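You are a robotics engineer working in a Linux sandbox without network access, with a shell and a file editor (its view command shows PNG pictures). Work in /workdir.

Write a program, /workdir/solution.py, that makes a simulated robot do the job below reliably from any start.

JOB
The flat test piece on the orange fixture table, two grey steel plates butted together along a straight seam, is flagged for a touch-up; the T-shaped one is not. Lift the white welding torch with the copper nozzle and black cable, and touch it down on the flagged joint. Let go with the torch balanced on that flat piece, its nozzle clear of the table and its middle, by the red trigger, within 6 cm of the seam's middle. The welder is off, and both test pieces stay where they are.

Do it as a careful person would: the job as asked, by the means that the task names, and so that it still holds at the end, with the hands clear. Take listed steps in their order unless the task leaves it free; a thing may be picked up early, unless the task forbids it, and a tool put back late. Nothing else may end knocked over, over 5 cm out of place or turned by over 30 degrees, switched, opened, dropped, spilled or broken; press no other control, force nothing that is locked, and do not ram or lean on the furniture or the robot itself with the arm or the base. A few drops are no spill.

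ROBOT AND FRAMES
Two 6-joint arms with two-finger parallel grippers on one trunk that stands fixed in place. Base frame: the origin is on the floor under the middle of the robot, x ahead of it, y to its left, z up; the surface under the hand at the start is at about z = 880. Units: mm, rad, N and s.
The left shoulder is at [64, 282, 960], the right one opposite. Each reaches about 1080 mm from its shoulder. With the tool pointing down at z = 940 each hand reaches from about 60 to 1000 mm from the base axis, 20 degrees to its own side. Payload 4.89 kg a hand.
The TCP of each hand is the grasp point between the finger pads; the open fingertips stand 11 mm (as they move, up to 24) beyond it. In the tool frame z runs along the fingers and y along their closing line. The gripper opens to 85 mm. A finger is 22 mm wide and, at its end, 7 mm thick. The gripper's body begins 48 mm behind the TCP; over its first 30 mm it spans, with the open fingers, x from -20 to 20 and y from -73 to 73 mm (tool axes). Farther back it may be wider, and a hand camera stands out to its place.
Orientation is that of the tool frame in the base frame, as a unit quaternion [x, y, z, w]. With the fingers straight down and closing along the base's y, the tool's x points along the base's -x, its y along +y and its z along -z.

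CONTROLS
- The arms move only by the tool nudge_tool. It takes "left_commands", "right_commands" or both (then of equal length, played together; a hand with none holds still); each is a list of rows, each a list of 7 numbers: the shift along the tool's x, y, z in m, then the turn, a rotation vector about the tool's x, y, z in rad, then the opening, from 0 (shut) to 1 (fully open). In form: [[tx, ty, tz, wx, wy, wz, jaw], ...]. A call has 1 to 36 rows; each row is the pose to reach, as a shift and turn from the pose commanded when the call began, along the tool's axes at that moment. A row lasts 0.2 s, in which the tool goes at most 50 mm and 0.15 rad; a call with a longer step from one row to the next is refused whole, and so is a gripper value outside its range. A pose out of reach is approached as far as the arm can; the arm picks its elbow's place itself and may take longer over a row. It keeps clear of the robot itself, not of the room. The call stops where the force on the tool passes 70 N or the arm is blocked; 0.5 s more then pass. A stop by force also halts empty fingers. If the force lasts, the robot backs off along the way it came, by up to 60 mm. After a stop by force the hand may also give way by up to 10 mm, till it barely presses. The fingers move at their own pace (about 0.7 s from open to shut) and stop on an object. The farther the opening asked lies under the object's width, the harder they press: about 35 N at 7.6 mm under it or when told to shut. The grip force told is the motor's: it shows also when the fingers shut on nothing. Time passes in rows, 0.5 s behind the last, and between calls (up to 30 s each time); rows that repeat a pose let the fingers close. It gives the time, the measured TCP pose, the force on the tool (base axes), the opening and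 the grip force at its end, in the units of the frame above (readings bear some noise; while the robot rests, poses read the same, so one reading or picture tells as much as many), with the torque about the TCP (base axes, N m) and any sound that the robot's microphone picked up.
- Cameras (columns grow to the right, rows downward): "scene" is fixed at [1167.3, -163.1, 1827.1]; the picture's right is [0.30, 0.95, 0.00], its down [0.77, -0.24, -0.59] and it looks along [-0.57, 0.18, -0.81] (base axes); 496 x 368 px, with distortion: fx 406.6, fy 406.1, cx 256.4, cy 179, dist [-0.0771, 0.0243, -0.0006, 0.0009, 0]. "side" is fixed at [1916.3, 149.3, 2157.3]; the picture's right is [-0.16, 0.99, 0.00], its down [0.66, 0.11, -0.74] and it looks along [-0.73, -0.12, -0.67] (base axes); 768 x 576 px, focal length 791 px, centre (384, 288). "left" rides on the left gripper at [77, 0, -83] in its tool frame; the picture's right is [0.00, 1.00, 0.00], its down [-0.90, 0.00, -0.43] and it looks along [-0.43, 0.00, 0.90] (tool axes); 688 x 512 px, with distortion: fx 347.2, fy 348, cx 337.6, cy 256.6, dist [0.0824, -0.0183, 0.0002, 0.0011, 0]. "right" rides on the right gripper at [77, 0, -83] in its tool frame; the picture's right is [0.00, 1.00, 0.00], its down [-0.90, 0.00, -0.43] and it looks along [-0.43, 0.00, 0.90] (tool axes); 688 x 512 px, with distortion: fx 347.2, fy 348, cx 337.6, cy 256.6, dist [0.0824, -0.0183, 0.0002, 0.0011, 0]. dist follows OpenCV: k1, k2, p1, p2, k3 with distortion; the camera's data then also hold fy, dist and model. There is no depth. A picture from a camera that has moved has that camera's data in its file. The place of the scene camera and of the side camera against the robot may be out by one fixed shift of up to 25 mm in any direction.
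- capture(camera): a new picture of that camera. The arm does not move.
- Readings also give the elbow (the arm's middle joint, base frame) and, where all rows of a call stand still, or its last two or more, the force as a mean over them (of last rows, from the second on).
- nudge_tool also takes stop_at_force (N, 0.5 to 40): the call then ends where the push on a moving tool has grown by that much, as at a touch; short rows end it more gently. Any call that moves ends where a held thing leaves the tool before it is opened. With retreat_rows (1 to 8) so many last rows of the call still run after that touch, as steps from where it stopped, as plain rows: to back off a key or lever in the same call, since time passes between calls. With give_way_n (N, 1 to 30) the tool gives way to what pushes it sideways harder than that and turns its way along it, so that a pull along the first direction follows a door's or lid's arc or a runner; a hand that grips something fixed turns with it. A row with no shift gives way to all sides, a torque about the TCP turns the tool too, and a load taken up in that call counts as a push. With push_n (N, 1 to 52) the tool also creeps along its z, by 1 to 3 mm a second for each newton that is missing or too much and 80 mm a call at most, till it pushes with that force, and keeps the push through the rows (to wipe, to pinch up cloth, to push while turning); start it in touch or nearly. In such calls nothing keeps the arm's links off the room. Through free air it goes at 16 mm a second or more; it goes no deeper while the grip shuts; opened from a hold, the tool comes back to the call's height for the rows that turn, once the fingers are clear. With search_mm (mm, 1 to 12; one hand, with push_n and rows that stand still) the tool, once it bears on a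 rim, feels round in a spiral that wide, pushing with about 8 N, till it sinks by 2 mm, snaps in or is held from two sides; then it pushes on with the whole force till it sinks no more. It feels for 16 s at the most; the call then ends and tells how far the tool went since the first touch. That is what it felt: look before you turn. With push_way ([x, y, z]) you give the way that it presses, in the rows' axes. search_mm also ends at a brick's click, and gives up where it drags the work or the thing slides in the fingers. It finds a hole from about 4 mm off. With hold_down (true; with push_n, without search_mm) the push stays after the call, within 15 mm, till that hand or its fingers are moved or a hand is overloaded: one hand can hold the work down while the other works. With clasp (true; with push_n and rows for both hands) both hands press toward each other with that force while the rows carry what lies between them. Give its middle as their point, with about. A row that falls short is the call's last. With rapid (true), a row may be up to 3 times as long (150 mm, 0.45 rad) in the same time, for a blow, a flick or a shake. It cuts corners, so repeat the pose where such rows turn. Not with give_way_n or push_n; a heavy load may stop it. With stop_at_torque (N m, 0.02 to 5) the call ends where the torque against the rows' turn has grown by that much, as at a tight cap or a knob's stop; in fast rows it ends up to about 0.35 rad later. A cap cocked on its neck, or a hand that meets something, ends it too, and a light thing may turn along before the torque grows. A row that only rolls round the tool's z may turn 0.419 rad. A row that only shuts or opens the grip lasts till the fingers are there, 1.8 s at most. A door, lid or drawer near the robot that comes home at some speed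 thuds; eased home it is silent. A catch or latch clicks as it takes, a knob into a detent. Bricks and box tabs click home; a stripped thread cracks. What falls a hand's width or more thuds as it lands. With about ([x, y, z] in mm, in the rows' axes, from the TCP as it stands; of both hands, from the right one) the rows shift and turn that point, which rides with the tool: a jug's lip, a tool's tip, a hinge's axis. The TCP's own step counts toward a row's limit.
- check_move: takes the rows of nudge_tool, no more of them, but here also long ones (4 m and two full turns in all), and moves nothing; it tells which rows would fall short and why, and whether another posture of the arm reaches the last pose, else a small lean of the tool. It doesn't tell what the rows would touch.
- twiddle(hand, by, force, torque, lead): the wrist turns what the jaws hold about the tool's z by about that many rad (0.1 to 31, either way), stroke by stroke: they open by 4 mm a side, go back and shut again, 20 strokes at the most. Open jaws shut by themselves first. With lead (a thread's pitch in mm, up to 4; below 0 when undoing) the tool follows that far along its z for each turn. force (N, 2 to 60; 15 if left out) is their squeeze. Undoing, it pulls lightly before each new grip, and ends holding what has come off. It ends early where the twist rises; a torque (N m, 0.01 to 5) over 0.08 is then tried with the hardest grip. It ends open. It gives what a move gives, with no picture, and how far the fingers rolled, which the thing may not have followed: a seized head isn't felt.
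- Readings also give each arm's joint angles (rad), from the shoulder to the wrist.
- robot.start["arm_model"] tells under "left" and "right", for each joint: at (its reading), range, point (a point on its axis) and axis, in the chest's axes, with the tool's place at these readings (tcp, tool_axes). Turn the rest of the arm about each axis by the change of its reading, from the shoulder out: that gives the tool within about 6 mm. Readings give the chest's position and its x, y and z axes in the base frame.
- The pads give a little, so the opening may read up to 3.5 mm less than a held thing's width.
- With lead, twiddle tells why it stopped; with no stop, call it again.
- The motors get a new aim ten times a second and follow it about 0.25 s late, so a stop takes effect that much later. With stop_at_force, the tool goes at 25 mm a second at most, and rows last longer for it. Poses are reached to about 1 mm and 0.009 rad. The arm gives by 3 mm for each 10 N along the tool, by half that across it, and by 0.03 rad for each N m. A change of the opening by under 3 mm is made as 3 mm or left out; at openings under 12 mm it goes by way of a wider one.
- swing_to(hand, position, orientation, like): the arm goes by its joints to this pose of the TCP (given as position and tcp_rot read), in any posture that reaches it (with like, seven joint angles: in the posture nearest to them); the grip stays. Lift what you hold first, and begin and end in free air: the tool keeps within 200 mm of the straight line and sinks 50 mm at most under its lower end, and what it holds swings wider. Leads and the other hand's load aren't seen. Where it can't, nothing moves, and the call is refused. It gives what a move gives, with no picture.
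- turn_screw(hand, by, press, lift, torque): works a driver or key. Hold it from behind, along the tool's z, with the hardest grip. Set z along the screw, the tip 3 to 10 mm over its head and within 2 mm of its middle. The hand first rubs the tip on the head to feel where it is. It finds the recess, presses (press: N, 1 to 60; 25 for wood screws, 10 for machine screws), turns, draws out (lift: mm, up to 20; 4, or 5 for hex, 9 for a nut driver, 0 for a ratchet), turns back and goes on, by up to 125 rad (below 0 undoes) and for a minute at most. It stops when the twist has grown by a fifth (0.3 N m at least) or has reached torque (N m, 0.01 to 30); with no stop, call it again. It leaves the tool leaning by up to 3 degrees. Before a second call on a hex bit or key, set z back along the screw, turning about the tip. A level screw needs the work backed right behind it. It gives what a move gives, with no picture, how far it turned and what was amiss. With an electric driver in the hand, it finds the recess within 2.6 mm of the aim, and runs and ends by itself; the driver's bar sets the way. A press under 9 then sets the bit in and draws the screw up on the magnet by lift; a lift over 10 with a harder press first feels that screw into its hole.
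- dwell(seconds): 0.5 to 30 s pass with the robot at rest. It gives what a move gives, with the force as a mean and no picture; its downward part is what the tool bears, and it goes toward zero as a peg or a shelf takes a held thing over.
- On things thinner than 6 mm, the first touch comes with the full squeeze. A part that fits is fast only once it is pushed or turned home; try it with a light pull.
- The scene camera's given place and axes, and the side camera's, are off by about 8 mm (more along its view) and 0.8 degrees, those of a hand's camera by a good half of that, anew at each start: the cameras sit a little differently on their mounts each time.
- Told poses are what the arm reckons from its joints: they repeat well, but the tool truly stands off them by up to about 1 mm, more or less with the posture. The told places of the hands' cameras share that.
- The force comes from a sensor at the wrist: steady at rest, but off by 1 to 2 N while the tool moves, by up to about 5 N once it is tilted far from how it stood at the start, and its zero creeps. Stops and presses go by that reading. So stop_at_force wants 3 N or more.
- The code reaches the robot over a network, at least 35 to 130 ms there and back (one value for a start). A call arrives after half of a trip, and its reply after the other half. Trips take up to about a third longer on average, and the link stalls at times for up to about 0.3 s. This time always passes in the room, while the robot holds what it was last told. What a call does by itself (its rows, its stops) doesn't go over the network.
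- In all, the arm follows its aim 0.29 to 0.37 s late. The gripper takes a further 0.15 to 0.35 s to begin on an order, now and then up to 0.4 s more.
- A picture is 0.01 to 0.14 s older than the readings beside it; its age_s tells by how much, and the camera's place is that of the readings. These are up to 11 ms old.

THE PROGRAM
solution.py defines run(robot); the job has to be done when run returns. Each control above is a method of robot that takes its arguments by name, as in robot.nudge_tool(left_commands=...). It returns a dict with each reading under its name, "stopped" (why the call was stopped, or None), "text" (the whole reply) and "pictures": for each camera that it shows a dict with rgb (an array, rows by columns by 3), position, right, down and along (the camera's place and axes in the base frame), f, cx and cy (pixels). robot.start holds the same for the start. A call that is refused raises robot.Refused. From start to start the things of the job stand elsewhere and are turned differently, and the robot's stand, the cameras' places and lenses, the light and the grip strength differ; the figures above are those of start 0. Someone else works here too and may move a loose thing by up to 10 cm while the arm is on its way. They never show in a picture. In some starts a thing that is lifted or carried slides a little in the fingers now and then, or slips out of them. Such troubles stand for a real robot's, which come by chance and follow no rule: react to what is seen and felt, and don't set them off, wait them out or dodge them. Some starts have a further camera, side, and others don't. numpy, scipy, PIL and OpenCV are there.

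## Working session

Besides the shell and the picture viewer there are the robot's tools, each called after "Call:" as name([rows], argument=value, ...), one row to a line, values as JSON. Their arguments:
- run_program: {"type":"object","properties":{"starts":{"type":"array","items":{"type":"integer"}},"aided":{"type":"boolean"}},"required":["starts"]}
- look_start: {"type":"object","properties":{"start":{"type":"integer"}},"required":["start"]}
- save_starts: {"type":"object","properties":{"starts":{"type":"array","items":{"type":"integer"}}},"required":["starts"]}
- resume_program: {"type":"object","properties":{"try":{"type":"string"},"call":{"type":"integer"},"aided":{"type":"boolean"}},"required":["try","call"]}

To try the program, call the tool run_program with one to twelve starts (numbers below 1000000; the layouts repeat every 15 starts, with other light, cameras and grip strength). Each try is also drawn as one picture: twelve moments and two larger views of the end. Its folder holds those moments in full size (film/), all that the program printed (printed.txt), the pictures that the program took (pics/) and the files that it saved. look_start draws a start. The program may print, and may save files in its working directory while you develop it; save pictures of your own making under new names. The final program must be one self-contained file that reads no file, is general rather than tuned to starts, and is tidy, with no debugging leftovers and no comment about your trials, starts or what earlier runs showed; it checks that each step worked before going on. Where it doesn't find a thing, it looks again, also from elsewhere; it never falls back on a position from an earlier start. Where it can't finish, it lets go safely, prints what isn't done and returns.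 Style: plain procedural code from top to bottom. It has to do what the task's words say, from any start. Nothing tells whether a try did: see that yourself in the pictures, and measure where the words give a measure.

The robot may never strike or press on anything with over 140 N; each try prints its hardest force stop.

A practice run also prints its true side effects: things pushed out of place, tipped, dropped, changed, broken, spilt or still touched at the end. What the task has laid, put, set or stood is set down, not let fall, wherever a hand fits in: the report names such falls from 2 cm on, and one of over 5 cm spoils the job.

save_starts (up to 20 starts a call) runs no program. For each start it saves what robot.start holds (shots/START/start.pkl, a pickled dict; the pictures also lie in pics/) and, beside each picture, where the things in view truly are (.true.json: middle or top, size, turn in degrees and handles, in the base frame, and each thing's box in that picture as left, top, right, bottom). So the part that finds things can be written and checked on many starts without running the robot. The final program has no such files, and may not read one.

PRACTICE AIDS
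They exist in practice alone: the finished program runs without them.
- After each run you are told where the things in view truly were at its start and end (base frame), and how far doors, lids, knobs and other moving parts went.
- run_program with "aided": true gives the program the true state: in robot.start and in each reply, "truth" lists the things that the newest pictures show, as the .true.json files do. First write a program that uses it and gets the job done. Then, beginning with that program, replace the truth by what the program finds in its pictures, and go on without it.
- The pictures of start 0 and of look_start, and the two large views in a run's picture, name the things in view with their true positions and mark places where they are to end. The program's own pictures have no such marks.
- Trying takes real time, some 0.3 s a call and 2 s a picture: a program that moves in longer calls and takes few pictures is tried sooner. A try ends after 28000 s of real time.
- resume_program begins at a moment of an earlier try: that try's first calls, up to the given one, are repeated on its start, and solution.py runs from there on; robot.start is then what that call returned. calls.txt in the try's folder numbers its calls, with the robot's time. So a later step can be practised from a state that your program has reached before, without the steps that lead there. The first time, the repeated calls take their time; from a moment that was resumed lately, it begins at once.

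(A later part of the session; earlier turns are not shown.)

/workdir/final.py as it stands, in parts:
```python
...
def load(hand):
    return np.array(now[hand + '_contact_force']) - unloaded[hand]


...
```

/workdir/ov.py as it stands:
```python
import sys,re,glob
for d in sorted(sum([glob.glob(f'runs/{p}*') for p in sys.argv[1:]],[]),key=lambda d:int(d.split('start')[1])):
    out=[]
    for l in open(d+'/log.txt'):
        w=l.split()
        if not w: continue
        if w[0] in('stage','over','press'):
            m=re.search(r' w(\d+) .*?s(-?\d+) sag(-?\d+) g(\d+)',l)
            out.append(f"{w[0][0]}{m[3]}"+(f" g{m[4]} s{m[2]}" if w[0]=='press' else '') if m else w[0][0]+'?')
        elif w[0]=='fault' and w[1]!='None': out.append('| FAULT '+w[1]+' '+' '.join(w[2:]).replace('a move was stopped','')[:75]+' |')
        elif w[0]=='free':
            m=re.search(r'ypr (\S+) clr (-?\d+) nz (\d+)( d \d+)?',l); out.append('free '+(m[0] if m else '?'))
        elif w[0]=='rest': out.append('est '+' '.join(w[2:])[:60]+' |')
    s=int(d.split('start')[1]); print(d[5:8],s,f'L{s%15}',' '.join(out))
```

Call:
run_program(starts=[112,113,114,115,121,124,126,104,50,53], aided=true)

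```text
start 112: the program ran to its end; ended at 110 s after 56 calls; force stops 0; side effects: none; picture: runs/044_start112/film.png
truly, at the start (base frame, mm): welding torch middle [869.0, -164.0, 896.0], turned -50.0 degrees; butt joint test piece middle [562.0, 271.0, 884.0], turned -100.0 degrees; toggle clamp arm middle [631.0, -385.0, 1013.0], turned to -0.1 degrees (shut -3.0, open 78.0); clamp piston rod middle [540.0, -385.0, 968.0], slid to -0.1 (shut -4.0, open 50.0); steel beam workpiece middle [722.0, 265.0, 925.0], turned -90.0 degrees; T-joint test piece middle [495.0, 440.0, 902.0], turned -90.0 degrees; side pusher pad middle [807.0, 475.0, 930.0], slid to 1.0 (shut -22.0, open 3.0); clamp valve lever middle [309.0, -256.0, 848.0], turned to 50.0 degrees (shut -50.0, open 50.0); side pusher valve lever middle [309.0, -101.0, 848.0], turned to 50.0 degrees (shut -50.0, open 50.0); welding torch nozzle middle [834.0, -303.0, 896.0], turned -50.0 degrees; side pusher pad middle [807.0, 15.0, 930.0], slid to 1.0 (shut -22.0, open 3.0)
truly, at the end (base frame, mm): welding torch middle [544.0, 253.0, 903.0], turned -46.0 degrees; butt joint test piece middle [562.0, 271.0, 884.0], turned -100.0 degrees; welding torch trigger middle [553.0, 292.0, 904.0], slid to -0.0 (shut 0.0, open 4.0); welding torch nozzle middle [518.0, 111.0, 898.0], turned -46.0 degrees; steel beam workpiece middle [722.0, 265.0, 925.0], turned -90.0 degrees; toggle clamp arm middle [631.0, 845.0, 1013.0], turned to -0.1 degrees (shut -3.0, open 78.0); T-joint test piece middle [495.0, 440.0, 902.0], turned -90.0 degrees; clamp piston rod middle [540.0, 845.0, 968.0], slid to -0.1 (shut -4.0, open 50.0); side pusher pad middle [807.0, 475.0, 930.0], slid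 to 1.0 (shut -22.0, open 3.0); side pusher pad middle [807.0, 15.0, 930.0], slid to 1.0 (shut -22.0, open 3.0)
truly, parts that move: toggle clamp arm turns from -3 (shut) to 78 (open) degrees: -0.1 at the start, -0.1 to -0.1 on the way, -0.1 at the end; clamp piston rod slides from -4 (shut) to 50 (open) mm: -0.1 at the start, -0.1 to -0.1 on the way, -0.1 at the end; side pusher pad slides from -22 (shut) to 3 (open) mm: 1 at the start, 0.9 to 1 on the way, 1 at the end; clamp valve lever turns from -50 (shut) to 50 (open) degrees: 50 at the start, 50 to 50 on the way, 50 at the end; side pusher valve lever turns from -50 (shut) to 50 (open) degrees: 50 at the start, 50 to 50 on the way, 50 at the end; toggle clamp arm turns from -3 (shut) to 78 (open) degrees: -0.1 at the start, -0.1 to -0.1 on the way, -0.1 at the end; toggle clamp arm turns from -3 (shut) to 78 (open) degrees: -0.1 at the start, -0.1 to -0.1 on the way, -0.1 at the end; welding torch trigger slides from 0 (shut) to 4 (open) mm: -0 at the start, -0 to -0 on the way, -0 at the end

start 113: the program ran to its end; ended at 120 s after 60 calls; force stops 0; side effects: none; picture: runs/044_start113/film.png
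truly, at the start (base frame, mm): welding torch middle [869.0, -263.0, 896.0], turned -50.0 degrees; butt joint test piece middle [471.0, 11.0, 884.0], turned 36.0 degrees; steel beam workpiece middle [721.0, 165.0, 925.0], turned -90.0 degrees; clamp piston rod middle [540.0, -485.0, 968.0], slid to -0.1 (shut -4.0, open 50.0); toggle clamp arm middle [631.0, -485.0, 1013.0], turned to -0.1 degrees (shut -3.0, open 78.0); T-joint test piece middle [495.0, 340.0, 902.0], turned -90.0 degrees; clamp valve lever middle [309.0, -356.0, 848.0], turned to 50.0 degrees (shut -50.0, open 50.0); side pusher valve lever middle [309.0, -201.0, 848.0], turned to 50.0 degrees (shut -50.0, open 50.0); side pusher pad middle [807.0, -85.0, 930.0], slid to 1.0 (shut -22.0, open 3.0); end pusher valve lever middle [309.0, -549.0, 848.0], turned to -50.0 degrees (shut -50.0, open 50.0)
truly, at the end (base frame, mm): welding torch middle [454.0, 16.0, 904.0], turned -65.0 degrees; butt joint test piece middle [471.0, 11.0, 884.0], turned 36.0 degrees; welding torch trigger middle [475.0, 50.0, 905.0], slid to -0.0 (shut 0.0, open 4.0); toggle clamp arm middle [631.0, 745.0, 1013.0], turned to -0.1 degrees (shut -3.0, open 78.0); welding torch nozzle middle [383.0, -110.0, 904.0], turned -65.0 degrees; clamp piston rod middle [540.0, 745.0, 968.0], slid to -0.1 (shut -4.0, open 50.0); side pusher valve lever middle [309.0, -201.0, 848.0], turned to 50.0 degrees (shut -50.0, open 50.0); steel beam workpiece middle [721.0, 165.0, 925.0], turned -90.0 degrees; T-joint test piece middle [495.0, 340.0, 902.0], turned -90.0 degrees; side pusher pad middle [807.0, -85.0, 930.0], slid to 1.0 (shut -22.0, open 3.0)
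truly, parts that move: clamp piston rod slides from -4 (shut) to 50 (open) mm: -0.1 at the start, -0.1 to -0.1 on the way, -0.1 at the end; toggle clamp arm turns from -3 (shut) to 78 (open) degrees: -0.1 at the start, -0.1 to -0.1 on the way, -0.1 at the end; clamp valve lever turns from -50 (shut) to 50 (open) degrees: 50 at the start, 50 to 50 on the way, 50 at the end; side pusher valve lever turns from -50 (shut) to 50 (open) degrees: 50 at the start, 50 to 50 on the way, 50 at the end; side pusher pad slides from -22 (shut) to 3 (open) mm: 1 at the start, 0.9 to 1 on the way, 1 at the end; end pusher valve lever turns from -50 (shut) to 50 (open) degrees: -50 at the start, -50 to -50 on the way, -50 at the end; toggle clamp arm turns from -3 (shut) to 78 (open) degrees: -0.1 at the start, -0.1 to -0.1 on the way, -0.1 at the end; toggle clamp arm turns from -3 (shut) to 78 (open) degrees: -0.1 at the start, -0.1 to -0.1 on the way, -0.1 at the end

start 114: the program ran to its end; ended at 309 s after 160 calls; force stops 0; side effects: none; picture: runs/044_start114/film.png
truly, at the start (base frame, mm): welding torch middle [819.0, -213.0, 896.0], turned -50.0 degrees; butt joint test piece middle [517.0, 48.0, 884.0], turned 79.0 degrees; steel beam workpiece middle [672.0, 215.0, 925.0], turned -90.0 degrees; toggle clamp arm middle [580.0, -435.0, 1013.0], turned to -0.1 degrees (shut -3.0, open 78.0); clamp piston rod middle [490.0, -435.0, 968.0], slid to -0.1 (shut -4.0, open 50.0); side pusher pad middle [757.0, -35.0, 930.0], slid to 1.0 (shut -22.0, open 3.0); T-joint test piece middle [445.0, 390.0, 902.0], turned -90.0 degrees; side pusher pad middle [757.0, 425.0, 930.0], slid to 1.0 (shut -22.0, open 3.0); welding torch nozzle middle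 [784.0, -353.0, 896.0], turned -50.0 degrees; clamp valve lever middle [259.0, -306.0, 848.0], turned to 50.0 degrees (shut -50.0, open 50.0); side pusher valve lever middle [259.0, -151.0, 848.0], turned to 50.0 degrees (shut -50.0, open 50.0); welding torch trigger middle [830.0, -175.0, 896.0], slid to -0.0 (shut 0.0, open 4.0); clamp piston rod middle [840.0, -435.0, 968.0], slid to -0.1 (shut -4.0, open 50.0); side pusher pad middle [757.0, -515.0, 930.0], slid to 1.0 (shut -22.0, open 3.0)
truly, at the end (base frame, mm): welding torch middle [495.0, 51.0, 903.0], turned -48.0 degrees; butt joint test piece middle [517.0, 48.0, 884.0], turned 79.0 degrees; welding torch trigger middle [505.0, 89.0, 903.0], slid to -0.0 (shut 0.0, open 4.0); welding torch nozzle middle [464.0, -90.0, 902.0], turned -48.0 degrees; toggle clamp arm middle [581.0, 795.0, 1013.0], turned to -0.1 degrees (shut -3.0, open 78.0); clamp piston rod middle [490.0, 795.0, 968.0], slid to -0.1 (shut -4.0, open 50.0); steel beam workpiece middle [672.0, 215.0, 925.0], turned -90.0 degrees; side pusher pad middle [757.0, -35.0, 930.0], slid to 1.0 (shut -22.0, open 3.0); side pusher pad middle [757.0, 425.0, 930.0], slid to 1.0 (shut -22.0, open 3.0); side pusher valve lever middle [259.0, -151.0, 848.0], turned to 50.0 degrees (shut -50.0, open 50.0); side pusher pad middle [757.0, 870.0, 930.0], slid to 1.0 (shut -22.0, open 3.0); T-joint test piece middle [445.0, 390.0, 902.0], turned -90.0 degrees
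truly, parts that move: toggle clamp arm turns from -3 (shut) to 78 (open) degrees: -0.1 at the start, -0.1 to -0.1 on the way, -0.1 at the end; clamp piston rod slides from -4 (shut) to 50 (open) mm: -0.1 at the start, -0.1 to -0.1 on the way, -0.1 at the end; side pusher pad slides from -22 (shut) to 3 (open) mm: 1 at the start, 0.9 to 1 on the way, 1 at the end; clamp valve lever turns from -50 (shut) to 50 (open) degrees: 50 at the start, 50 to 50 on the way, 50 at the end; side pusher valve lever turns from -50 (shut) to 50 (open) degrees: 50 at the start, 50 to 50 on the way, 50 at the end; welding torch trigger slides from 0 (shut) to 4 (open) mm: -0 at the start, -0 to -0 on the way, -0 at the end; toggle clamp arm turns from -3 (shut) to 78 (open) degrees: -0.1 at the start, -0.1 to -0.1 on the way, -0.1 at the end; toggle clamp arm turns from -3 (shut) to 78 (open) degrees: -0.1 at the start, -0.1 to -0.1 on the way, -0.1 at the end

start 115: the program ran to its end; ended at 117 s after 60 calls; force stops 0; side effects: none; picture: runs/044_start115/film.png
truly, at the start (base frame, mm): welding torch middle [869.0, -163.0, 896.0], turned -50.0 degrees; butt joint test piece middle [536.0, 279.0, 884.0], turned 3.0 degrees; steel beam workpiece middle [721.0, 265.0, 925.0], turned -90.0 degrees; T-joint test piece middle [495.0, 440.0, 902.0], turned -90.0 degrees; toggle clamp arm middle [631.0, -385.0, 1013.0], turned to -0.1 degrees (shut -3.0, open 78.0); clamp piston rod middle [540.0, -385.0, 968.0], slid to -0.1 (shut -4.0, open 50.0); side pusher pad middle [807.0, 15.0, 930.0], slid to 1.0 (shut -22.0, open 3.0); side pusher valve lever middle [309.0, -101.0, 848.0], turned to 50.0 degrees (shut -50.0, open 50.0); side pusher pad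 middle [807.0, 475.0, 930.0], slid to 1.0 (shut -22.0, open 3.0); clamp valve lever middle [309.0, -256.0, 848.0], turned to 50.0 degrees (shut -50.0, open 50.0); welding torch trigger middle [880.0, -125.0, 896.0], slid to -0.0 (shut 0.0, open 4.0); welding torch nozzle middle [834.0, -303.0, 896.0], turned -50.0 degrees
truly, at the end (base frame, mm): welding torch middle [514.0, 279.0, 904.0], turned -52.0 degrees; butt joint test piece middle [536.0, 279.0, 884.0], turned 3.0 degrees; welding torch trigger middle [526.0, 317.0, 905.0], slid to -0.0 (shut 0.0, open 4.0); welding torch nozzle middle [474.0, 141.0, 900.0], turned -52.0 degrees; steel beam workpiece middle [721.0, 265.0, 925.0], turned -90.0 degrees; T-joint test piece middle [495.0, 440.0, 902.0], turned -90.0 degrees; side pusher pad middle [807.0, 475.0, 930.0], slid to 1.0 (shut -22.0, open 3.0); side pusher pad middle [807.0, 15.0, 930.0], slid to 1.0 (shut -22.0, open 3.0)
truly, parts that move: toggle clamp arm turns from -3 (shut) to 78 (open) degrees: -0.1 at the start, -0.1 to -0.1 on the way, -0.1 at the end; clamp piston rod slides from -4 (shut) to 50 (open) mm: -0.1 at the start, -0.1 to -0.1 on the way, -0.1 at the end; side pusher pad slides from -22 (shut) to 3 (open) mm: 1 at the start, 0.9 to 1 on the way, 1 at the end; side pusher valve lever turns from -50 (shut) to 50 (open) degrees: 50 at the start, 50 to 50 on the way, 50 at the end; clamp valve lever turns from -50 (shut) to 50 (open) degrees: 50 at the start, 50 to 50 on the way, 50 at the end; welding torch trigger slides from 0 (shut) to 4 (open) mm: -0 at the start, -0 to -0 on the way, -0 at the end; toggle clamp arm turns from -3 (shut) to 78 (open) degrees: -0.1 at the start, -0.1 to -0.1 on the way, -0.1 at the end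; toggle clamp arm turns from -3 (shut) to 78 (open) degrees: -0.1 at the start, -0.1 to -0.1 on the way, -0.1 at the end

start 121: the program ran to its end; ended at 177 s after 89 calls; force stops 0; side effects: none; picture: runs/044_start121/film.png
truly, at the start (base frame, mm): welding torch middle [819.0, -163.0, 896.0], turned -50.0 degrees; butt joint test piece middle [501.0, 199.0, 884.0], turned -34.0 degrees; toggle clamp arm middle [581.0, -385.0, 1013.0], turned to -0.1 degrees (shut -3.0, open 78.0); clamp piston rod middle [490.0, -385.0, 968.0], slid to -0.1 (shut -4.0, open 50.0); steel beam workpiece middle [672.0, 265.0, 925.0], turned -90.0 degrees; side pusher pad middle [757.0, 15.0, 930.0], slid to 1.0 (shut -22.0, open 3.0); welding torch nozzle middle [784.0, -303.0, 896.0], turned -50.0 degrees; welding torch trigger middle [830.0, -125.0, 896.0], slid to -0.0 (shut 0.0, open 4.0); clamp piston rod middle [840.0, -385.0, 968.0], slid to -0.1 (shut -4.0, open 50.0); side pusher pad middle [757.0, -465.0, 930.0], slid to 1.0 (shut -22.0, open 3.0); T-joint test piece middle [445.0, 440.0, 902.0], turned -90.0 degrees; toggle clamp arm middle [931.0, -385.0, 1013.0], turned to -0.1 degrees (shut -3.0, open 78.0); side pusher valve lever middle [259.0, -101.0, 848.0], turned to 50.0 degrees (shut -50.0, open 50.0); clamp valve lever middle [259.0, -256.0, 848.0], turned to 50.0 degrees (shut -50.0, open 50.0); side pusher pad middle [757.0, 475.0, 930.0], slid to 1.0 (shut -22.0, open 3.0)
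truly, at the end (base frame, mm): welding torch middle [479.0, 187.0, 904.0], turned -50.0 degrees; butt joint test piece middle [501.0, 199.0, 884.0], turned -34.0 degrees; welding torch trigger middle [490.0, 225.0, 904.0], slid to -0.0 (shut 0.0, open 4.0); welding torch nozzle middle [444.0, 47.0, 901.0], turned -50.0 degrees; steel beam workpiece middle [672.0, 265.0, 925.0], turned -90.0 degrees; toggle clamp arm middle [581.0, 845.0, 1013.0], turned to -0.1 degrees (shut -3.0, open 78.0); clamp piston rod middle [490.0, 845.0, 968.0], slid to -0.1 (shut -4.0, open 50.0); T-joint test piece middle [445.0, 440.0, 902.0], turned -90.0 degrees; side pusher pad middle [757.0, 475.0, 930.0], slid to 1.0 (shut -22.0, open 3.0); side pusher pad middle [757.0, 15.0, 930.0], slid to 1.0 (shut -22.0, open 3.0); side pusher valve lever middle [259.0, -101.0, 848.0], turned to 50.0 degrees (shut -50.0, open 50.0)
truly, parts that move: toggle clamp arm turns from -3 (shut) to 78 (open) degrees: -0.1 at the start, -0.1 to -0.1 on the way, -0.1 at the end; clamp piston rod slides from -4 (shut) to 50 (open) mm: -0.1 at the start, -0.1 to -0.1 on the way, -0.1 at the end; side pusher pad slides from -22 (shut) to 3 (open) mm: 1 at the start, 0.9 to 1 on the way, 1 at the end; welding torch trigger slides from 0 (shut) to 4 (open) mm: -0 at the start, -0 to -0 on the way, -0 at the end; toggle clamp arm turns from -3 (shut) to 78 (open) degrees: -0.1 at the start, -0.1 to -0.1 on the way, -0.1 at the end; side pusher valve lever turns from -50 (shut) to 50 (open) degrees: 50 at the start, 50 to 50 on the way, 50 at the end; clamp valve lever turns from -50 (shut) to 50 (open) degrees: 50 at the start, 50 to 50 on the way, 50 at the end; end pusher pad slides from -22 (shut) to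 3 (open) mm: 0.8 at the start, 0.8 to 0.8 on the way, 0.8 at the end

start 124: the program ran to its end; ended at 109 s after 57 calls; force stops 9, the hardest at 110 N; side effects: torch is still touched; torch trigger is still touched; torch cable is still touched; picture: runs/044_start124/film.png
truly, at the start (base frame, mm): welding torch middle [819.0, -263.0, 896.0], turned -50.0 degrees; butt joint test piece middle [398.0, -45.0, 884.0], turned -132.0 degrees; toggle clamp arm middle [580.0, -485.0, 1013.0], turned to -0.1 degrees (shut -3.0, open 78.0); steel beam workpiece middle [672.0, 165.0, 925.0], turned -90.0 degrees; clamp piston rod middle [490.0, -485.0, 968.0], slid to -0.1 (shut -4.0, open 50.0); T-joint test piece middle [445.0, 340.0, 902.0], turned -90.0 degrees; welding torch nozzle middle [784.0, -403.0, 896.0], turned -50.0 degrees; side pusher pad middle [757.0, -85.0, 930.0], slid to 1.0 (shut -22.0, open 3.0); welding torch trigger middle [830.0, -225.0, 896.0], slid to -0.0 (shut 0.0, open 4.0); clamp piston rod middle [840.0, -485.0, 968.0], slid to -0.1 (shut -4.0, open 50.0); side pusher pad middle [757.0, -565.0, 930.0], slid to 1.0 (shut -22.0, open 3.0); side pusher pad middle [757.0, 375.0, 930.0], slid to 1.0 (shut -22.0, open 3.0); clamp valve lever middle [259.0, -356.0, 848.0], turned to 50.0 degrees (shut -50.0, open 50.0); side pusher valve lever middle [259.0, -201.0, 848.0], turned to 50.0 degrees (shut -50.0, open 50.0); toggle clamp arm middle [930.0, -485.0, 1013.0], turned to -0.1 degrees (shut -3.0, open 78.0); end pusher valve lever middle [259.0, -549.0, 848.0], turned to -50.0 degrees (shut -50.0, open 50.0)
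truly, at the end (base frame, mm): welding torch middle [407.0, 41.0, 971.0], turned -52.0 degrees; butt joint test piece middle [398.0, -45.0, 884.0], turned -132.0 degrees; welding torch trigger middle [415.0, 76.0, 987.0], slid to -0.1 (shut 0.0, open 4.0); welding torch nozzle middle [377.0, -88.0, 912.0], turned -51.0 degrees; toggle clamp arm middle [581.0, 745.0, 1013.0], turned to -0.1 degrees (shut -3.0, open 78.0); steel beam workpiece middle [672.0, 165.0, 925.0], turned -90.0 degrees; T-joint test piece middle [445.0, 340.0, 902.0], turned -90.0 degrees; clamp piston rod middle [490.0, 745.0, 968.0], slid to -0.1 (shut -4.0, open 50.0); side pusher pad middle [757.0, 820.0, 930.0], slid to 1.0 (shut -22.0, open 3.0); side pusher pad middle [757.0, 375.0, 930.0], slid to 1.0 (shut -22.0, open 3.0); side pusher pad middle [757.0, -85.0, 930.0], slid to 1.0 (shut -22.0, open 3.0); side pusher valve lever middle [259.0, -201.0, 848.0], turned to 50.0 degrees (shut -50.0, open 50.0); torch cable middle [933.0, 327.0, 1048.0]
truly, parts that move: toggle clamp arm turns from -3 (shut) to 78 (open) degrees: -0.1 at the start, -0.1 to -0.1 on the way, -0.1 at the end; clamp piston rod slides from -4 (shut) to 50 (open) mm: -0.1 at the start, -0.1 to -0.1 on the way, -0.1 at the end; side pusher pad slides from -22 (shut) to 3 (open) mm: 1 at the start, 0.9 to 1 on the way, 1 at the end; welding torch trigger slides from 0 (shut) to 4 (open) mm: -0 at the start, -0.1 to -0 on the way, -0.1 at the end; clamp valve lever turns from -50 (shut) to 50 (open) degrees: 50 at the start, 50 to 50 on the way, 50 at the end; side pusher valve lever turns from -50 (shut) to 50 (open) degrees: 50 at the start, 50 to 50 on the way, 50 at the end; toggle clamp arm turns from -3 (shut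) to 78 (open) degrees: -0.1 at the start, -0.1 to -0.1 on the way, -0.1 at the end; end pusher valve lever turns from -50 (shut) to 50 (open) degrees: -50 at the start, -50 to -50 on the way, -50 at the end
Not done: the torch is not resting on the flat piece as asked, since a move was stopped in row 4 (left hand): the force on the tool passed its limit at 85 N (the readings are from after the stop); the commanded pose is now the measured one
Not done: the hands are not clear, since a move was stopped in row 4 (left hand): the force on the tool passed its limit at 85 N (the readings are from after the stop); the commanded pose is now the measured one

start 126: the program ran to its end; ended at 114 s after 59 calls; force stops 0; side effects: none; picture: runs/044_start126/film.png
truly, at the start (base frame, mm): welding torch middle [869.0, -214.0, 896.0], turned -50.0 degrees; butt joint test piece middle [590.0, 234.0, 884.0], turned -169.0 degrees; toggle clamp arm middle [630.0, -435.0, 1013.0], turned to -0.1 degrees (shut -3.0, open 78.0); clamp piston rod middle [540.0, -435.0, 968.0], slid to -0.1 (shut -4.0, open 50.0); steel beam workpiece middle [722.0, 215.0, 925.0], turned -90.0 degrees; T-joint test piece middle [495.0, 390.0, 902.0], turned -90.0 degrees; welding torch nozzle middle [834.0, -353.0, 896.0], turned -50.0 degrees; side pusher pad middle [807.0, -35.0, 930.0], slid to 1.0 (shut -22.0, open 3.0); clamp piston rod middle [890.0, -435.0, 968.0], slid to -0.1 (shut -4.0, open 50.0); welding torch trigger middle [880.0, -175.0, 896.0], slid to -0.0 (shut 0.0, open 4.0); side pusher pad middle [807.0, -515.0, 930.0], slid to 1.0 (shut -22.0, open 3.0); side pusher pad middle [807.0, 425.0, 930.0], slid to 1.0 (shut -22.0, open 3.0);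 clamp valve lever middle [309.0, -306.0, 848.0], turned to 50.0 degrees (shut -50.0, open 50.0); side pusher valve lever middle [309.0, -151.0, 848.0], turned to 50.0 degrees (shut -50.0, open 50.0); toggle clamp arm middle [980.0, -435.0, 1013.0], turned to -0.1 degrees (shut -3.0, open 78.0)
truly, at the end (base frame, mm): welding torch middle [559.0, 226.0, 903.0], turned -43.0 degrees; butt joint test piece middle [590.0, 234.0, 884.0], turned -169.0 degrees; welding torch trigger middle [565.0, 265.0, 904.0], slid to -0.0 (shut 0.0, open 4.0); steel beam workpiece middle [722.0, 215.0, 925.0], turned -90.0 degrees; welding torch nozzle middle [540.0, 83.0, 900.0], turned -43.0 degrees; toggle clamp arm middle [631.0, 795.0, 1013.0], turned to -0.1 degrees (shut -3.0, open 78.0); T-joint test piece middle [495.0, 390.0, 902.0], turned -90.0 degrees; clamp piston rod middle [540.0, 795.0, 968.0], slid to -0.1 (shut -4.0, open 50.0); side pusher pad middle [807.0, 425.0, 930.0], slid to 1.0 (shut -22.0, open 3.0); side pusher pad middle [807.0, -35.0, 930.0], slid to 1.0 (shut -22.0, open 3.0); side pusher pad middle [807.0, 870.0, 930.0], slid to 1.0 (shut -22.0, open 3.0)
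truly, parts that move: toggle clamp arm turns from -3 (shut) to 78 (open) degrees: -0.1 at the start, -0.1 to -0.1 on the way, -0.1 at the end; clamp piston rod slides from -4 (shut) to 50 (open) mm: -0.1 at the start, -0.1 to -0.1 on the way, -0.1 at the end; side pusher pad slides from -22 (shut) to 3 (open) mm: 1 at the start, 0.9 to 1 on the way, 1 at the end; welding torch trigger slides from 0 (shut) to 4 (open) mm: -0 at the start, -0 to -0 on the way, -0 at the end; clamp valve lever turns from -50 (shut) to 50 (open) degrees: 50 at the start, 50 to 50 on the way, 50 at the end; side pusher valve lever turns from -50 (shut) to 50 (open) degrees: 50 at the start, 50 to 50 on the way, 50 at the end; toggle clamp arm turns from -3 (shut) to 78 (open) degrees: -0.1 at the start, -0.1 to -0.1 on the way, -0.1 at the end; end pusher pad slides from -22 (shut) to 3 (open) mm: 0.8 at the start, 0.8 to 0.8 on the way, 0.8 at the end

start 104: the program ran to its end; ended at 206 s after 106 calls; force stops 0; side effects: none; picture: runs/044_start104/film.png
truly, at the start (base frame, mm): welding torch middle [869.0, -214.0, 896.0], turned -50.0 degrees; butt joint test piece middle [481.0, 28.0, 884.0], turned 21.0 degrees; toggle clamp arm middle [630.0, -435.0, 1013.0], turned to -0.1 degrees (shut -3.0, open 78.0); clamp piston rod middle [540.0, -435.0, 968.0], slid to -0.1 (shut -4.0, open 50.0); steel beam workpiece middle [722.0, 215.0, 925.0], turned -90.0 degrees; welding torch nozzle middle [834.0, -353.0, 896.0], turned -50.0 degrees; side pusher pad middle [807.0, -35.0, 930.0], slid to 1.0 (shut -22.0, open 3.0); T-joint test piece middle [495.0, 390.0, 902.0], turned -90.0 degrees; welding torch trigger middle [880.0, -175.0, 896.0],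 slid to -0.0 (shut 0.0, open 4.0); clamp valve lever middle [309.0, -306.0, 848.0], turned to 50.0 degrees (shut -50.0, open 50.0); clamp piston rod middle [890.0, -435.0, 968.0], slid to -0.1 (shut -4.0, open 50.0); side pusher pad middle [807.0, -515.0, 930.0], slid to 1.0 (shut -22.0, open 3.0); side pusher valve lever middle [309.0, -151.0, 848.0], turned to 50.0 degrees (shut -50.0, open 50.0)
truly, at the end (base frame, mm): welding torch middle [461.0, 26.0, 904.0], turned -64.0 degrees; butt joint test piece middle [481.0, 28.0, 884.0], turned 21.0 degrees; welding torch trigger middle [481.0, 60.0, 904.0], slid to -0.0 (shut 0.0, open 4.0); welding torch nozzle middle [392.0, -101.0, 904.0], turned -65.0 degrees; toggle clamp arm middle [631.0, 795.0, 1013.0], turned to -0.1 degrees (shut -3.0, open 78.0); clamp piston rod middle [540.0, 795.0, 968.0], slid to -0.1 (shut -4.0, open 50.0); side pusher valve lever middle [309.0, -151.0, 848.0], turned to 50.0 degrees (shut -50.0, open 50.0); steel beam workpiece middle [722.0, 215.0, 925.0], turned -90.0 degrees; side pusher pad middle [807.0, 425.0, 930.0], slid to 1.0 (shut -22.0, open 3.0); T-joint test piece middle [495.0, 390.0, 902.0], turned -90.0 degrees; side pusher pad middle [807.0, -35.0, 930.0], slid to 1.0 (shut -22.0, open 3.0); clamp valve lever middle [309.0, -306.0, 848.0], turned to 50.0 degrees (shut -50.0, open 50.0)
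truly, parts that move: toggle clamp arm turns from -3 (shut) to 78 (open) degrees: -0.1 at the start, -0.1 to -0.1 on the way, -0.1 at the end; clamp piston rod slides from -4 (shut) to 50 (open) mm: -0.1 at the start, -0.1 to -0.1 on the way, -0.1 at the end; side pusher pad slides from -22 (shut) to 3 (open) mm: 1 at the start, 0.9 to 1 on the way, 1 at the end; welding torch trigger slides from 0 (shut) to 4 (open) mm: -0 at the start, -0 to 0.1 on the way, -0 at the end; clamp valve lever turns from -50 (shut) to 50 (open) degrees: 50 at the start, 50 to 50 on the way, 50 at the end; side pusher valve lever turns from -50 (shut) to 50 (open) degrees: 50 at the start, 50 to 50 on the way, 50 at the end; toggle clamp arm turns from -3 (shut) to 78 (open) degrees: -0.1 at the start, -0.1 to -0.1 on the way, -0.1 at the end; toggle clamp arm turns from -3 (shut) to 78 (open) degrees: -0.1 at the start, -0.1 to -0.1 on the way, -0.1 at the end

start 50: the program ran to its end; ended at 291 s after 149 calls; force stops 0; side effects: none; picture: runs/044_start50/film.png
truly, at the start (base frame, mm): welding torch middle [869.0, -214.0, 896.0], turned -50.0 degrees; butt joint test piece middle [550.0, 171.0, 884.0], turned -162.0 degrees; steel beam workpiece middle [722.0, 215.0, 925.0], turned -90.0 degrees; T-joint test piece middle [495.0, 390.0, 902.0], turned -90.0 degrees; toggle clamp arm middle [630.0, -435.0, 1013.0], turned to -0.1 degrees (shut -3.0, open 78.0); clamp piston rod middle [540.0, -435.0, 968.0], slid to -0.1 (shut -4.0, open 50.0); side pusher valve lever middle [309.0, -151.0, 848.0], turned to 50.0 degrees (shut -50.0, open 50.0); side pusher pad middle [807.0, -35.0, 930.0], slid to 1.0 (shut -22.0, open 3.0); side pusher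 pad middle [807.0, 425.0, 930.0], slid to 1.0 (shut -22.0, open 3.0); clamp valve lever middle [309.0, -306.0, 848.0], turned to 50.0 degrees (shut -50.0, open 50.0); welding torch nozzle middle [834.0, -353.0, 896.0], turned -50.0 degrees; welding torch trigger middle [880.0, -175.0, 896.0], slid to -0.0 (shut 0.0, open 4.0)
truly, at the end (base frame, mm): welding torch middle [530.0, 161.0, 904.0], turned -50.0 degrees; butt joint test piece middle [550.0, 171.0, 884.0], turned -162.0 degrees; welding torch trigger middle [540.0, 199.0, 905.0], slid to -0.0 (shut 0.0, open 4.0); welding torch nozzle middle [495.0, 21.0, 900.0], turned -50.0 degrees; toggle clamp arm middle [631.0, 795.0, 1013.0], turned to -0.1 degrees (shut -3.0, open 78.0); steel beam workpiece middle [722.0, 215.0, 925.0], turned -90.0 degrees; clamp piston rod middle [540.0, 795.0, 968.0], slid to -0.1 (shut -4.0, open 50.0); T-joint test piece middle [495.0, 390.0, 902.0], turned -90.0 degrees; side pusher pad middle [807.0, -35.0, 930.0], slid to 1.0 (shut -22.0, open 3.0); side pusher pad middle [807.0, 425.0, 930.0], slid to 1.0 (shut -22.0, open 3.0); clamp piston rod middle [890.0, 795.0, 968.0], slid to -0.1 (shut -4.0, open 50.0); side pusher pad middle [807.0, 870.0, 930.0], slid to 1.0 (shut -22.0, open 3.0); side pusher valve lever middle [309.0, -151.0, 848.0], turned to 50.0 degrees (shut -50.0, open 50.0)
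truly, parts that move: toggle clamp arm turns from -3 (shut) to 78 (open) degrees: -0.1 at the start, -0.1 to -0.1 on the way, -0.1 at the end; clamp piston rod slides from -4 (shut) to 50 (open) mm: -0.1 at the start, -0.1 to -0.1 on the way, -0.1 at the end; side pusher valve lever turns from -50 (shut) to 50 (open) degrees: 50 at the start, 50 to 50 on the way, 50 at the end; side pusher pad slides from -22 (shut) to 3 (open) mm: 1 at the start, 0.8 to 1 on the way, 1 at the end; clamp valve lever turns from -50 (shut) to 50 (open) degrees: 50 at the start, 50 to 50 on the way, 50 at the end; welding torch trigger slides from 0 (shut) to 4 (open) mm: -0 at the start, -0 to 2 on the way, -0 at the end; toggle clamp arm turns from -3 (shut) to 78 (open) degrees: -0.1 at the start, -0.1 to -0.1 on the way, -0.1 at the end; toggle clamp arm turns from -3 (shut) to 78 (open) degrees: -0.1 at the start, -0.1 to -0.1 on the way, -0.1 at the end

start 53: the program ran to its end; ended at 180 s after 96 calls; force stops 0; side effects: none; picture: runs/044_start53/film.png
truly, at the start (base frame, mm): welding torch middle [869.0, -264.0, 896.0], turned -50.0 degrees; butt joint test piece middle [471.0, 11.0, 884.0], turned 36.0 degrees; toggle clamp arm middle [630.0, -485.0, 1013.0], turned to -0.1 degrees (shut -3.0, open 78.0); clamp piston rod middle [540.0, -485.0, 968.0], slid to -0.1 (shut -4.0, open 50.0); welding torch nozzle middle [834.0, -403.0, 896.0], turned -50.0 degrees; steel beam workpiece middle [722.0, 165.0, 925.0], turned -90.0 degrees; clamp piston rod middle [890.0, -485.0, 968.0], slid to -0.1 (shut -4.0, open 50.0); side pusher pad middle [807.0, -565.0, 930.0], slid to 1.0 (shut -22.0, open 3.0); T-joint test piece middle [495.0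, 340.0, 902.0], turned -90.0 degrees; welding torch trigger middle [880.0, -225.0, 896.0], slid to -0.0 (shut 0.0, open 4.0); toggle clamp arm middle [980.0, -485.0, 1013.0], turned to -0.1 degrees (shut -3.0, open 78.0); side pusher pad middle [807.0, -85.0, 930.0], slid to 1.0 (shut -22.0, open 3.0); side pusher pad middle [765.0, -698.0, 930.0], slid to 0.9 (shut -22.0, open 3.0); side pusher pad middle [807.0, 375.0, 930.0], slid to 1.0 (shut -22.0, open 3.0); clamp valve lever middle [309.0, -356.0, 848.0], turned to 50.0 degrees (shut -50.0, open 50.0); end pusher pad middle [687.0, -765.0, 929.0], slid to 0.8 (shut -22.0, open 3.0)
truly, at the end (base frame, mm): welding torch middle [451.0, 13.0, 904.0], turned -67.0 degrees; butt joint test piece middle [471.0, 11.0, 884.0], turned 36.0 degrees; welding torch trigger middle [473.0, 46.0, 905.0], slid to -0.0 (shut 0.0, open 4.0); toggle clamp arm middle [631.0, 745.0, 1013.0], turned to -0.1 degrees (shut -3.0, open 78.0); welding torch nozzle middle [377.0, -111.0, 899.0], turned -66.0 degrees; clamp piston rod middle [540.0, 745.0, 968.0], slid to -0.1 (shut -4.0, open 50.0); side pusher valve lever middle [309.0, -201.0, 848.0], turned to 50.0 degrees (shut -50.0, open 50.0); steel beam workpiece middle [722.0, 165.0, 925.0], turned -90.0 degrees; clamp piston rod middle [890.0, 745.0, 968.0], slid to -0.1 (shut -4.0, open 50.0); side pusher pad middle [807.0, 820.0, 930.0], slid to 1.0 (shut -22.0, open 3.0); T-joint test piece middle [495.0, 340.0, 902.0], turned -90.0 degrees; side pusher pad middle [807.0, 375.0, 930.0], slid to 1.0 (shut -22.0, open 3.0); side pusher pad middle [807.0, -85.0, 930.0], slid to 1.0 (shut -22.0, open 3.0); toggle clamp arm middle [981.0, 745.0, 1013.0], turned to -0.1 degrees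 (shut -3.0, open 78.0)
truly, parts that move: toggle clamp arm turns from -3 (shut) to 78 (open) degrees: -0.1 at the start, -0.1 to -0.1 on the way, -0.1 at the end; clamp piston rod slides from -4 (shut) to 50 (open) mm: -0.1 at the start, -0.1 to -0.1 on the way, -0.1 at the end; side pusher pad slides from -22 (shut) to 3 (open) mm: 1 at the start, 0.8 to 1 on the way, 1 at the end; welding torch trigger slides from 0 (shut) to 4 (open) mm: -0 at the start, -0 to -0 on the way, -0 at the end; toggle clamp arm turns from -3 (shut) to 78 (open) degrees: -0.1 at the start, -0.1 to -0.1 on the way, -0.1 at the end; clamp valve lever turns from -50 (shut) to 50 (open) degrees: 50 at the start, 50 to 50 on the way, 50 at the end; end pusher pad slides from -22 (shut) to 3 (open) mm: 0.8 at the start, 0.8 to 0.8 on the way, 0.8 at the end; side pusher valve lever turns from -50 (shut) to 50 (open) degrees: 50 at the start, 50 to 50 on the way, 50 at the end
```

```bash
cd /workdir && python3 ov.py 044
```

```text
044 50 L5 s23 | FAULT swing_over  in row 27 (right hand): the held thing left the too 504,267,1008 933,573,1 | s-6 o-6 p-6 g23 s2 free ypr 80.8,3.3,0.0 clr 4 nz 895 d 26 est 0.71 clr 2,7,15 the torch touches the table | | FAULT pick_up  in row 6 (right hand): the held thing left the tool 561,247,990 600,620,12 | s5 o9 p9 g21 s-3 free ypr 80.3,1.3,-1.1 clr 9 nz 900 d 26 est 0.70 clr 8,11,11 None |
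044 53 L8 | FAULT pick_up  in row 7 (right hand): the held thing left the tool 914,-184,991 600,620,1 | | FAULT pick_up  in row 6 (right hand): the held thing left the tool 922,-177,980 600,620,1 | | FAULT pick_up  in row 6 (right hand): the held thing left the tool 929,-180,980 600,620,1 | s11 o16 p13 g40 s-0 free ypr 63.2,1.8,-0.0 clr 8 nz 899 d 24 est 0.64 clr 10,11,11 None |
044 104 L14 | FAULT pick_up  in row 7 (right hand): the held thing left the tool 906,-131,1003 599,621, | | FAULT withdraw_right the right hand fell short of its aim 904,-131,1065 600,620,1200 | | FAULT withdraw_right the right hand fell short of its aim 903,-132,1072 600,620,1200 | | FAULT withdraw_right the right hand fell short of its aim 901,-133,1081 601,620,1200 | s22 | FAULT swing_over  in row 23 (right hand): the held thing left the too 480,177,1009 927,499,1 | s10 o15 p13 g24 s-1 free ypr 65.8,0.3,-0.0 clr 14 nz 904 d 24 est 0.66 clr 16,13,11 None |
044 112 L7 s15 o28 p32 g26 s4 free ypr 83.7,1.8,-2.9 clr 6 nz 898 d 28 est 0.68 clr 5,10,11 None |
044 113 L8 s14 o17 p14 g31 s2 free ypr 64.6,0.3,-0.0 clr 14 nz 904 d 22 est 0.66 clr 17,15,8 None |
044 114 L9 s19 o22 p27 g33 s-2 free ypr 80.7,0.2,-7.5 clr 8 nz 900 d 27 est 0.65 clr -1,8,10 the torch touches the table | | FAULT pick_up  in row 8 (right hand): the held thing left the tool 525,130,1010 599,620,1 | | FAULT pick_up  in row 8 (right hand): the held thing left the tool 520,145,1010 600,620,1 | s32 | FAULT swing_over  in row 16 (right hand): the held thing left the too 459,173,1008 880,565,1 | s14 o14 p10 g33 s1 free ypr 81.9,-0.1,-4.6 clr 11 nz 902 d 25 est 0.67 clr 7,12,7 None |
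044 115 L10 s15 o17 p12 g21 s-1 free ypr 78.4,1.4,-0.6 clr 9 nz 900 d 26 est 0.65 clr 7,10,12 None |
044 121 L1 s23 | FAULT swing_over  in row 23 (right hand): the held thing left the too 442,244,1008 901,507,1 | s9 o14 p10 g22 s-2 free ypr 80.1,0.9,-1.7 clr 10 nz 901 d 28 est 0.69 clr 10,12,9 None |
044 124 L4 s14 o16 p14 g28 s0 | FAULT let_cable_go  in row 12 (left hand): the force on the tool passed 444,38,941 652,541,115 | | FAULT let_cable_go  in row 5 (left hand): the force on the tool passed 444,51,958 627,568,1165 | | FAULT let_cable_go  in row 4 (left hand): the force on the tool passed 444,62,972 619,583,1172 | | FAULT let_cable_go  in row 4 (left hand): the force on the tool passed 445,72,980 619,591,1172 | | FAULT let_cable_go  in row 4 (left hand): the force on the tool passed 445,78,987 618,595,1176 | | FAULT let_cable_go  in row 4 (left hand): the force on the tool passed 445,85,994 619,599,1179 | | FAULT let_cable_go  in row 4 (left hand): the force on the tool passed 444,90,999 618,600,1182 | | FAULT let_cable_go  in row 4 (left hand): the force on the tool passed 443,95,1003 619,601,118 | | FAULT let_cable_go  in row 4 (left hand): the force on the tool passed 443,98,1006 619,602,118 |
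044 126 L6 s14 o17 p12 g28 s-1 free ypr 87.0,1.2,-1.7 clr 9 nz 900 d 34 est 0.70 clr 10,12,9 None |
```

View /workdir/runs/044_start124/film.png

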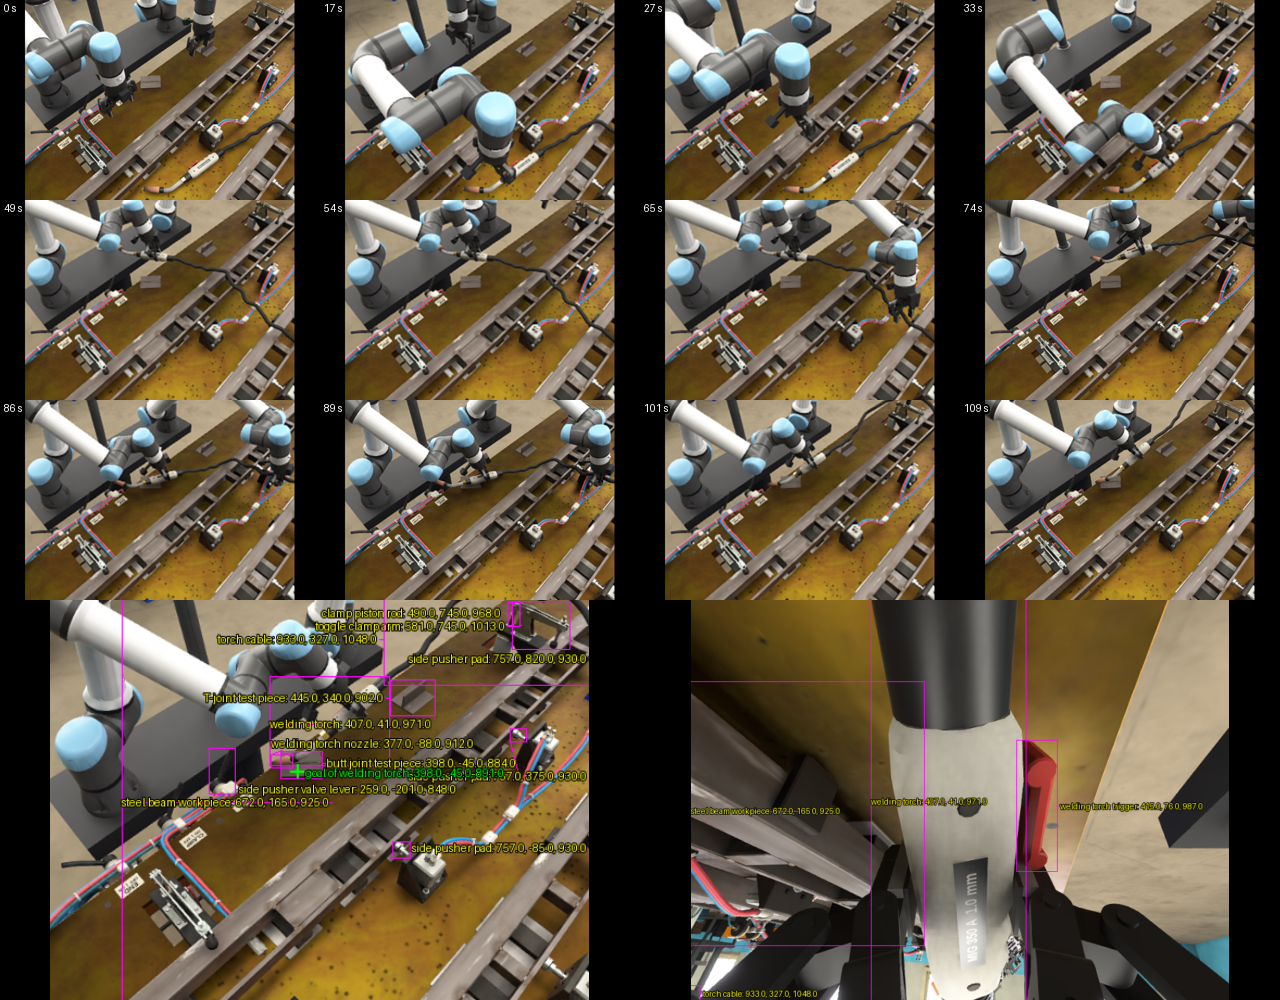

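```bash
cd /workdir && cat > rc.py <<'E'
import pickle,numpy as np,sys
R=pickle.load(open(f'runs/{sys.argv[1]}/rec.pkl','rb')); h=sys.argv[4]
for e in R[int(sys.argv[2])-1:int(sys.argv[3])]:
    r=e['r']; a=e['args']
    if h+'_position' in r: print(e['n'],e['call'][:3],len(a.get(h+'_commands',[])),np.round(r[h+'_position']),r[h+'_gripper_width'],r[h+'_finger_force'],r[h+'_contact_force'],r['time_s'],(r['stopped'] or '')[:50])
E
python3 rc.py 044_start124 26 52 left; grep -E "^(cable|grip|over|press)" runs/044_start124/log.txt
```

```text
27 nud 11 [ 809.  262. 1141.] 85.1 0.2 [0.4, 2.0, -0.8] 57.6 
29 nud 5 [ 810.  153. 1139.] 85.1 0.1 [1.0, 2.0, -0.6] 59.5 
31 nud 6 [ 895.   99. 1048.] 61.1 0.0 [0.5, 1.0, -1.2] 61.9 
32 nud 6 [919.  88. 994.] 61.1 0.1 [0.1, 0.5, -0.7] 65.5 
33 nud 6 [919.  88. 994.] 14.4 27.5 [-0.9, 0.8, -0.9] 68.0 
34 nud 26 [ 862.  499. 1061.] 25.6 27.8 [7.1, -12.5, -1.8] 74.0 
37 nud 15 [ 881.  322. 1004.] 24.8 20.3 [-3.5, -1.0, 4.2] 78.2 
38 nud 6 [878. 316. 977.] 15.2 20.8 [3.4, 1.3, 3.1] 80.2 
39 nud 0 [878. 316. 976.] 15.2 21.1 [3.0, 1.2, 2.5] 81.5 
40 nud 0 [878. 316. 976.] 14.7 21.3 [3.2, 0.9, 1.8] 82.9 
41 nud 0 [878. 316. 975.] 14.4 21.5 [3.5, 1.0, 1.1] 84.3 
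42 nud 0 [877. 316. 975.] 14.4 21.7 [2.9, 0.9, 0.7] 85.7 
43 nud 0 [877. 316. 975.] 14.4 21.0 [2.8, 0.7, 0.7] 87.1 
44 nud 0 [877. 315. 975.] 14.4 21.0 [2.3, 0.5, 0.6] 88.5 
46 nud 6 [877. 315. 976.] 44.0 0.0 [2.3, -0.1, 0.5] 91.2 
47 nud 6 [878. 316. 976.] 60.0 0.1 [0.3, -0.3, 0.8] 93.6 
48 nud 6 [ 877.  315. 1047.] 60.5 0.4 [-1.7, -0.5, -7.1] 95.5 
49 nud 14 [ 652.  541. 1156.] 85.6 0.4 [4.9, -20.2, -14.7] 98.5 stopped in row 12 (left hand): the force on the to
50 nud 6 [ 627.  568. 1165.] 85.6 0.1 [10.6, -27.8, -15.4] 100.0 stopped in row 5 (left hand): the force on the too
51 nud 5 [ 619.  583. 1172.] 85.6 0.2 [15.6, -29.8, -15.6] 101.4 stopped in row 4 (left hand): the force on the too
52 nud 5 [ 619.  591. 1172.] 85.6 0.1 [17.6, -26.8, -15.7] 102.8 stopped in row 4 (left hand): the force on the too
cable 919,88,989 1.17
grip   c33 t68 R 363,39,991 w36 F 11.2,0.4,-13.6 L 919,88,994 w14 F -0.9,0.8,-0.9
over   c34 t74 R 431,140,1010 w36 F 7.3,5.4,-11.4 L 862,499,1061 w26 F 7.1,-12.5,-1.8 T 431,138,993 ypr 55.9,13.3,9.2 clr 54 nz 947 s5 sag16 g28
press  c44 t88 R 443,21,920 w37 F 5.3,3.6,7.2 L 877,315,975 w14 F 2.3,0.5,0.6 T 444,20,906 ypr 63.4,0.5,5.8 clr 19 nz 908 s0 sag14 g28 d 25
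```

```bash
cd /workdir && cat > solution.py <<'E'
def run(robot):
    robot.capture(camera='left'); robot.capture(camera='side') if 'side' in robot.start['pictures'] else robot.capture(camera='scene')
E
```

```text
(no output)
```

Call:
resume_program(try="044_start124", call=48)

```text
start 124: the program ran to its end; ended at 96 s after 2 calls; force stops 0; side effects: torch is still touched; torch cable is still touched; picture: runs/045_start124/film.png
truly, at the start (base frame, mm): welding torch middle [819.0, -263.0, 896.0], turned -50.0 degrees; butt joint test piece middle [398.0, -45.0, 884.0], turned -132.0 degrees; toggle clamp arm middle [580.0, -485.0, 1013.0], turned to -0.1 degrees (shut -3.0, open 78.0); steel beam workpiece middle [672.0, 165.0, 925.0], turned -90.0 degrees; clamp piston rod middle [490.0, -485.0, 968.0], slid to -0.1 (shut -4.0, open 50.0); T-joint test piece middle [445.0, 340.0, 902.0], turned -90.0 degrees; welding torch nozzle middle [784.0, -403.0, 896.0], turned -50.0 degrees; side pusher pad middle [757.0, -85.0, 930.0], slid to 1.0 (shut -22.0, open 3.0); welding torch trigger middle [830.0, -225.0, 896.0], slid to -0.0 (shut 0.0, open 4.0); clamp piston rod middle [840.0, -485.0, 968.0], slid to -0.1 (shut -4.0, open 50.0); side pusher pad middle [757.0, -565.0, 930.0], slid to 1.0 (shut -22.0, open 3.0); side pusher pad middle [757.0, 375.0, 930.0], slid to 1.0 (shut -22.0, open 3.0); clamp valve lever middle [259.0, -356.0, 848.0], turned to 50.0 degrees (shut -50.0, open 50.0); side pusher valve lever middle [259.0, -201.0, 848.0], turned to 50.0 degrees (shut -50.0, open 50.0); toggle clamp arm middle [930.0, -485.0, 1013.0], turned to -0.1 degrees (shut -3.0, open 78.0); end pusher valve lever middle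 [259.0, -549.0, 848.0], turned to -50.0 degrees (shut -50.0, open 50.0)
truly, at the end (base frame, mm): welding torch middle [380.0, -41.0, 908.0], turned -68.0 degrees; butt joint test piece middle [398.0, -45.0, 884.0], turned -132.0 degrees; welding torch trigger middle [402.0, -8.0, 908.0], slid to -0.0 (shut 0.0, open 4.0); side pusher pad middle [757.0, 375.0, 930.0], slid to 1.0 (shut -22.0, open 3.0); steel beam workpiece middle [1022.0, 165.0, 925.0], turned -90.0 degrees; welding torch nozzle middle [303.0, -163.0, 905.0], turned -68.0 degrees; steel beam workpiece middle [672.0, 165.0, 925.0], turned -90.0 degrees; side pusher pad middle [1107.0, 375.0, 930.0], slid to 1.0 (shut -22.0, open 3.0); torch cable middle [1085.0, 230.0, 899.0]; side pusher valve lever middle [259.0, -201.0, 848.0], turned to 50.0 degrees (shut -50.0, open 50.0); T-joint test piece middle [445.0, 340.0, 902.0], turned -90.0 degrees; side pusher pad middle [757.0, -85.0, 930.0], slid to 1.0 (shut -22.0, open 3.0); clamp valve lever middle [259.0, -356.0, 848.0], turned to 50.0 degrees (shut -50.0, open 50.0)
truly, parts that move: toggle clamp arm turns from -3 (shut) to 78 (open) degrees: -0.1 at the start, -0.1 to -0.1 on the way, -0.1 at the end; clamp piston rod slides from -4 (shut) to 50 (open) mm: -0.1 at the start, -0.1 to -0.1 on the way, -0.1 at the end; side pusher pad slides from -22 (shut) to 3 (open) mm: 1 at the start, 0.9 to 1 on the way, 1 at the end; welding torch trigger slides from 0 (shut) to 4 (open) mm: -0 at the start, -0 to -0 on the way, -0 at the end; clamp valve lever turns from -50 (shut) to 50 (open) degrees: 50 at the start, 50 to 50 on the way, 50 at the end; side pusher valve lever turns from -50 (shut) to 50 (open) degrees: 50 at the start, 50 to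 50 on the way, 50 at the end; toggle clamp arm turns from -3 (shut) to 78 (open) degrees: -0.1 at the start, -0.1 to -0.1 on the way, -0.1 at the end; end pusher valve lever turns from -50 (shut) to 50 (open) degrees: -50 at the start, -50 to -50 on the way, -50 at the end
```

```bash
cd /workdir && ls runs/045_start124/pics | tail -12
```

```text
064_left.json
064_left.png
065_scene.json
065_scene.png
```

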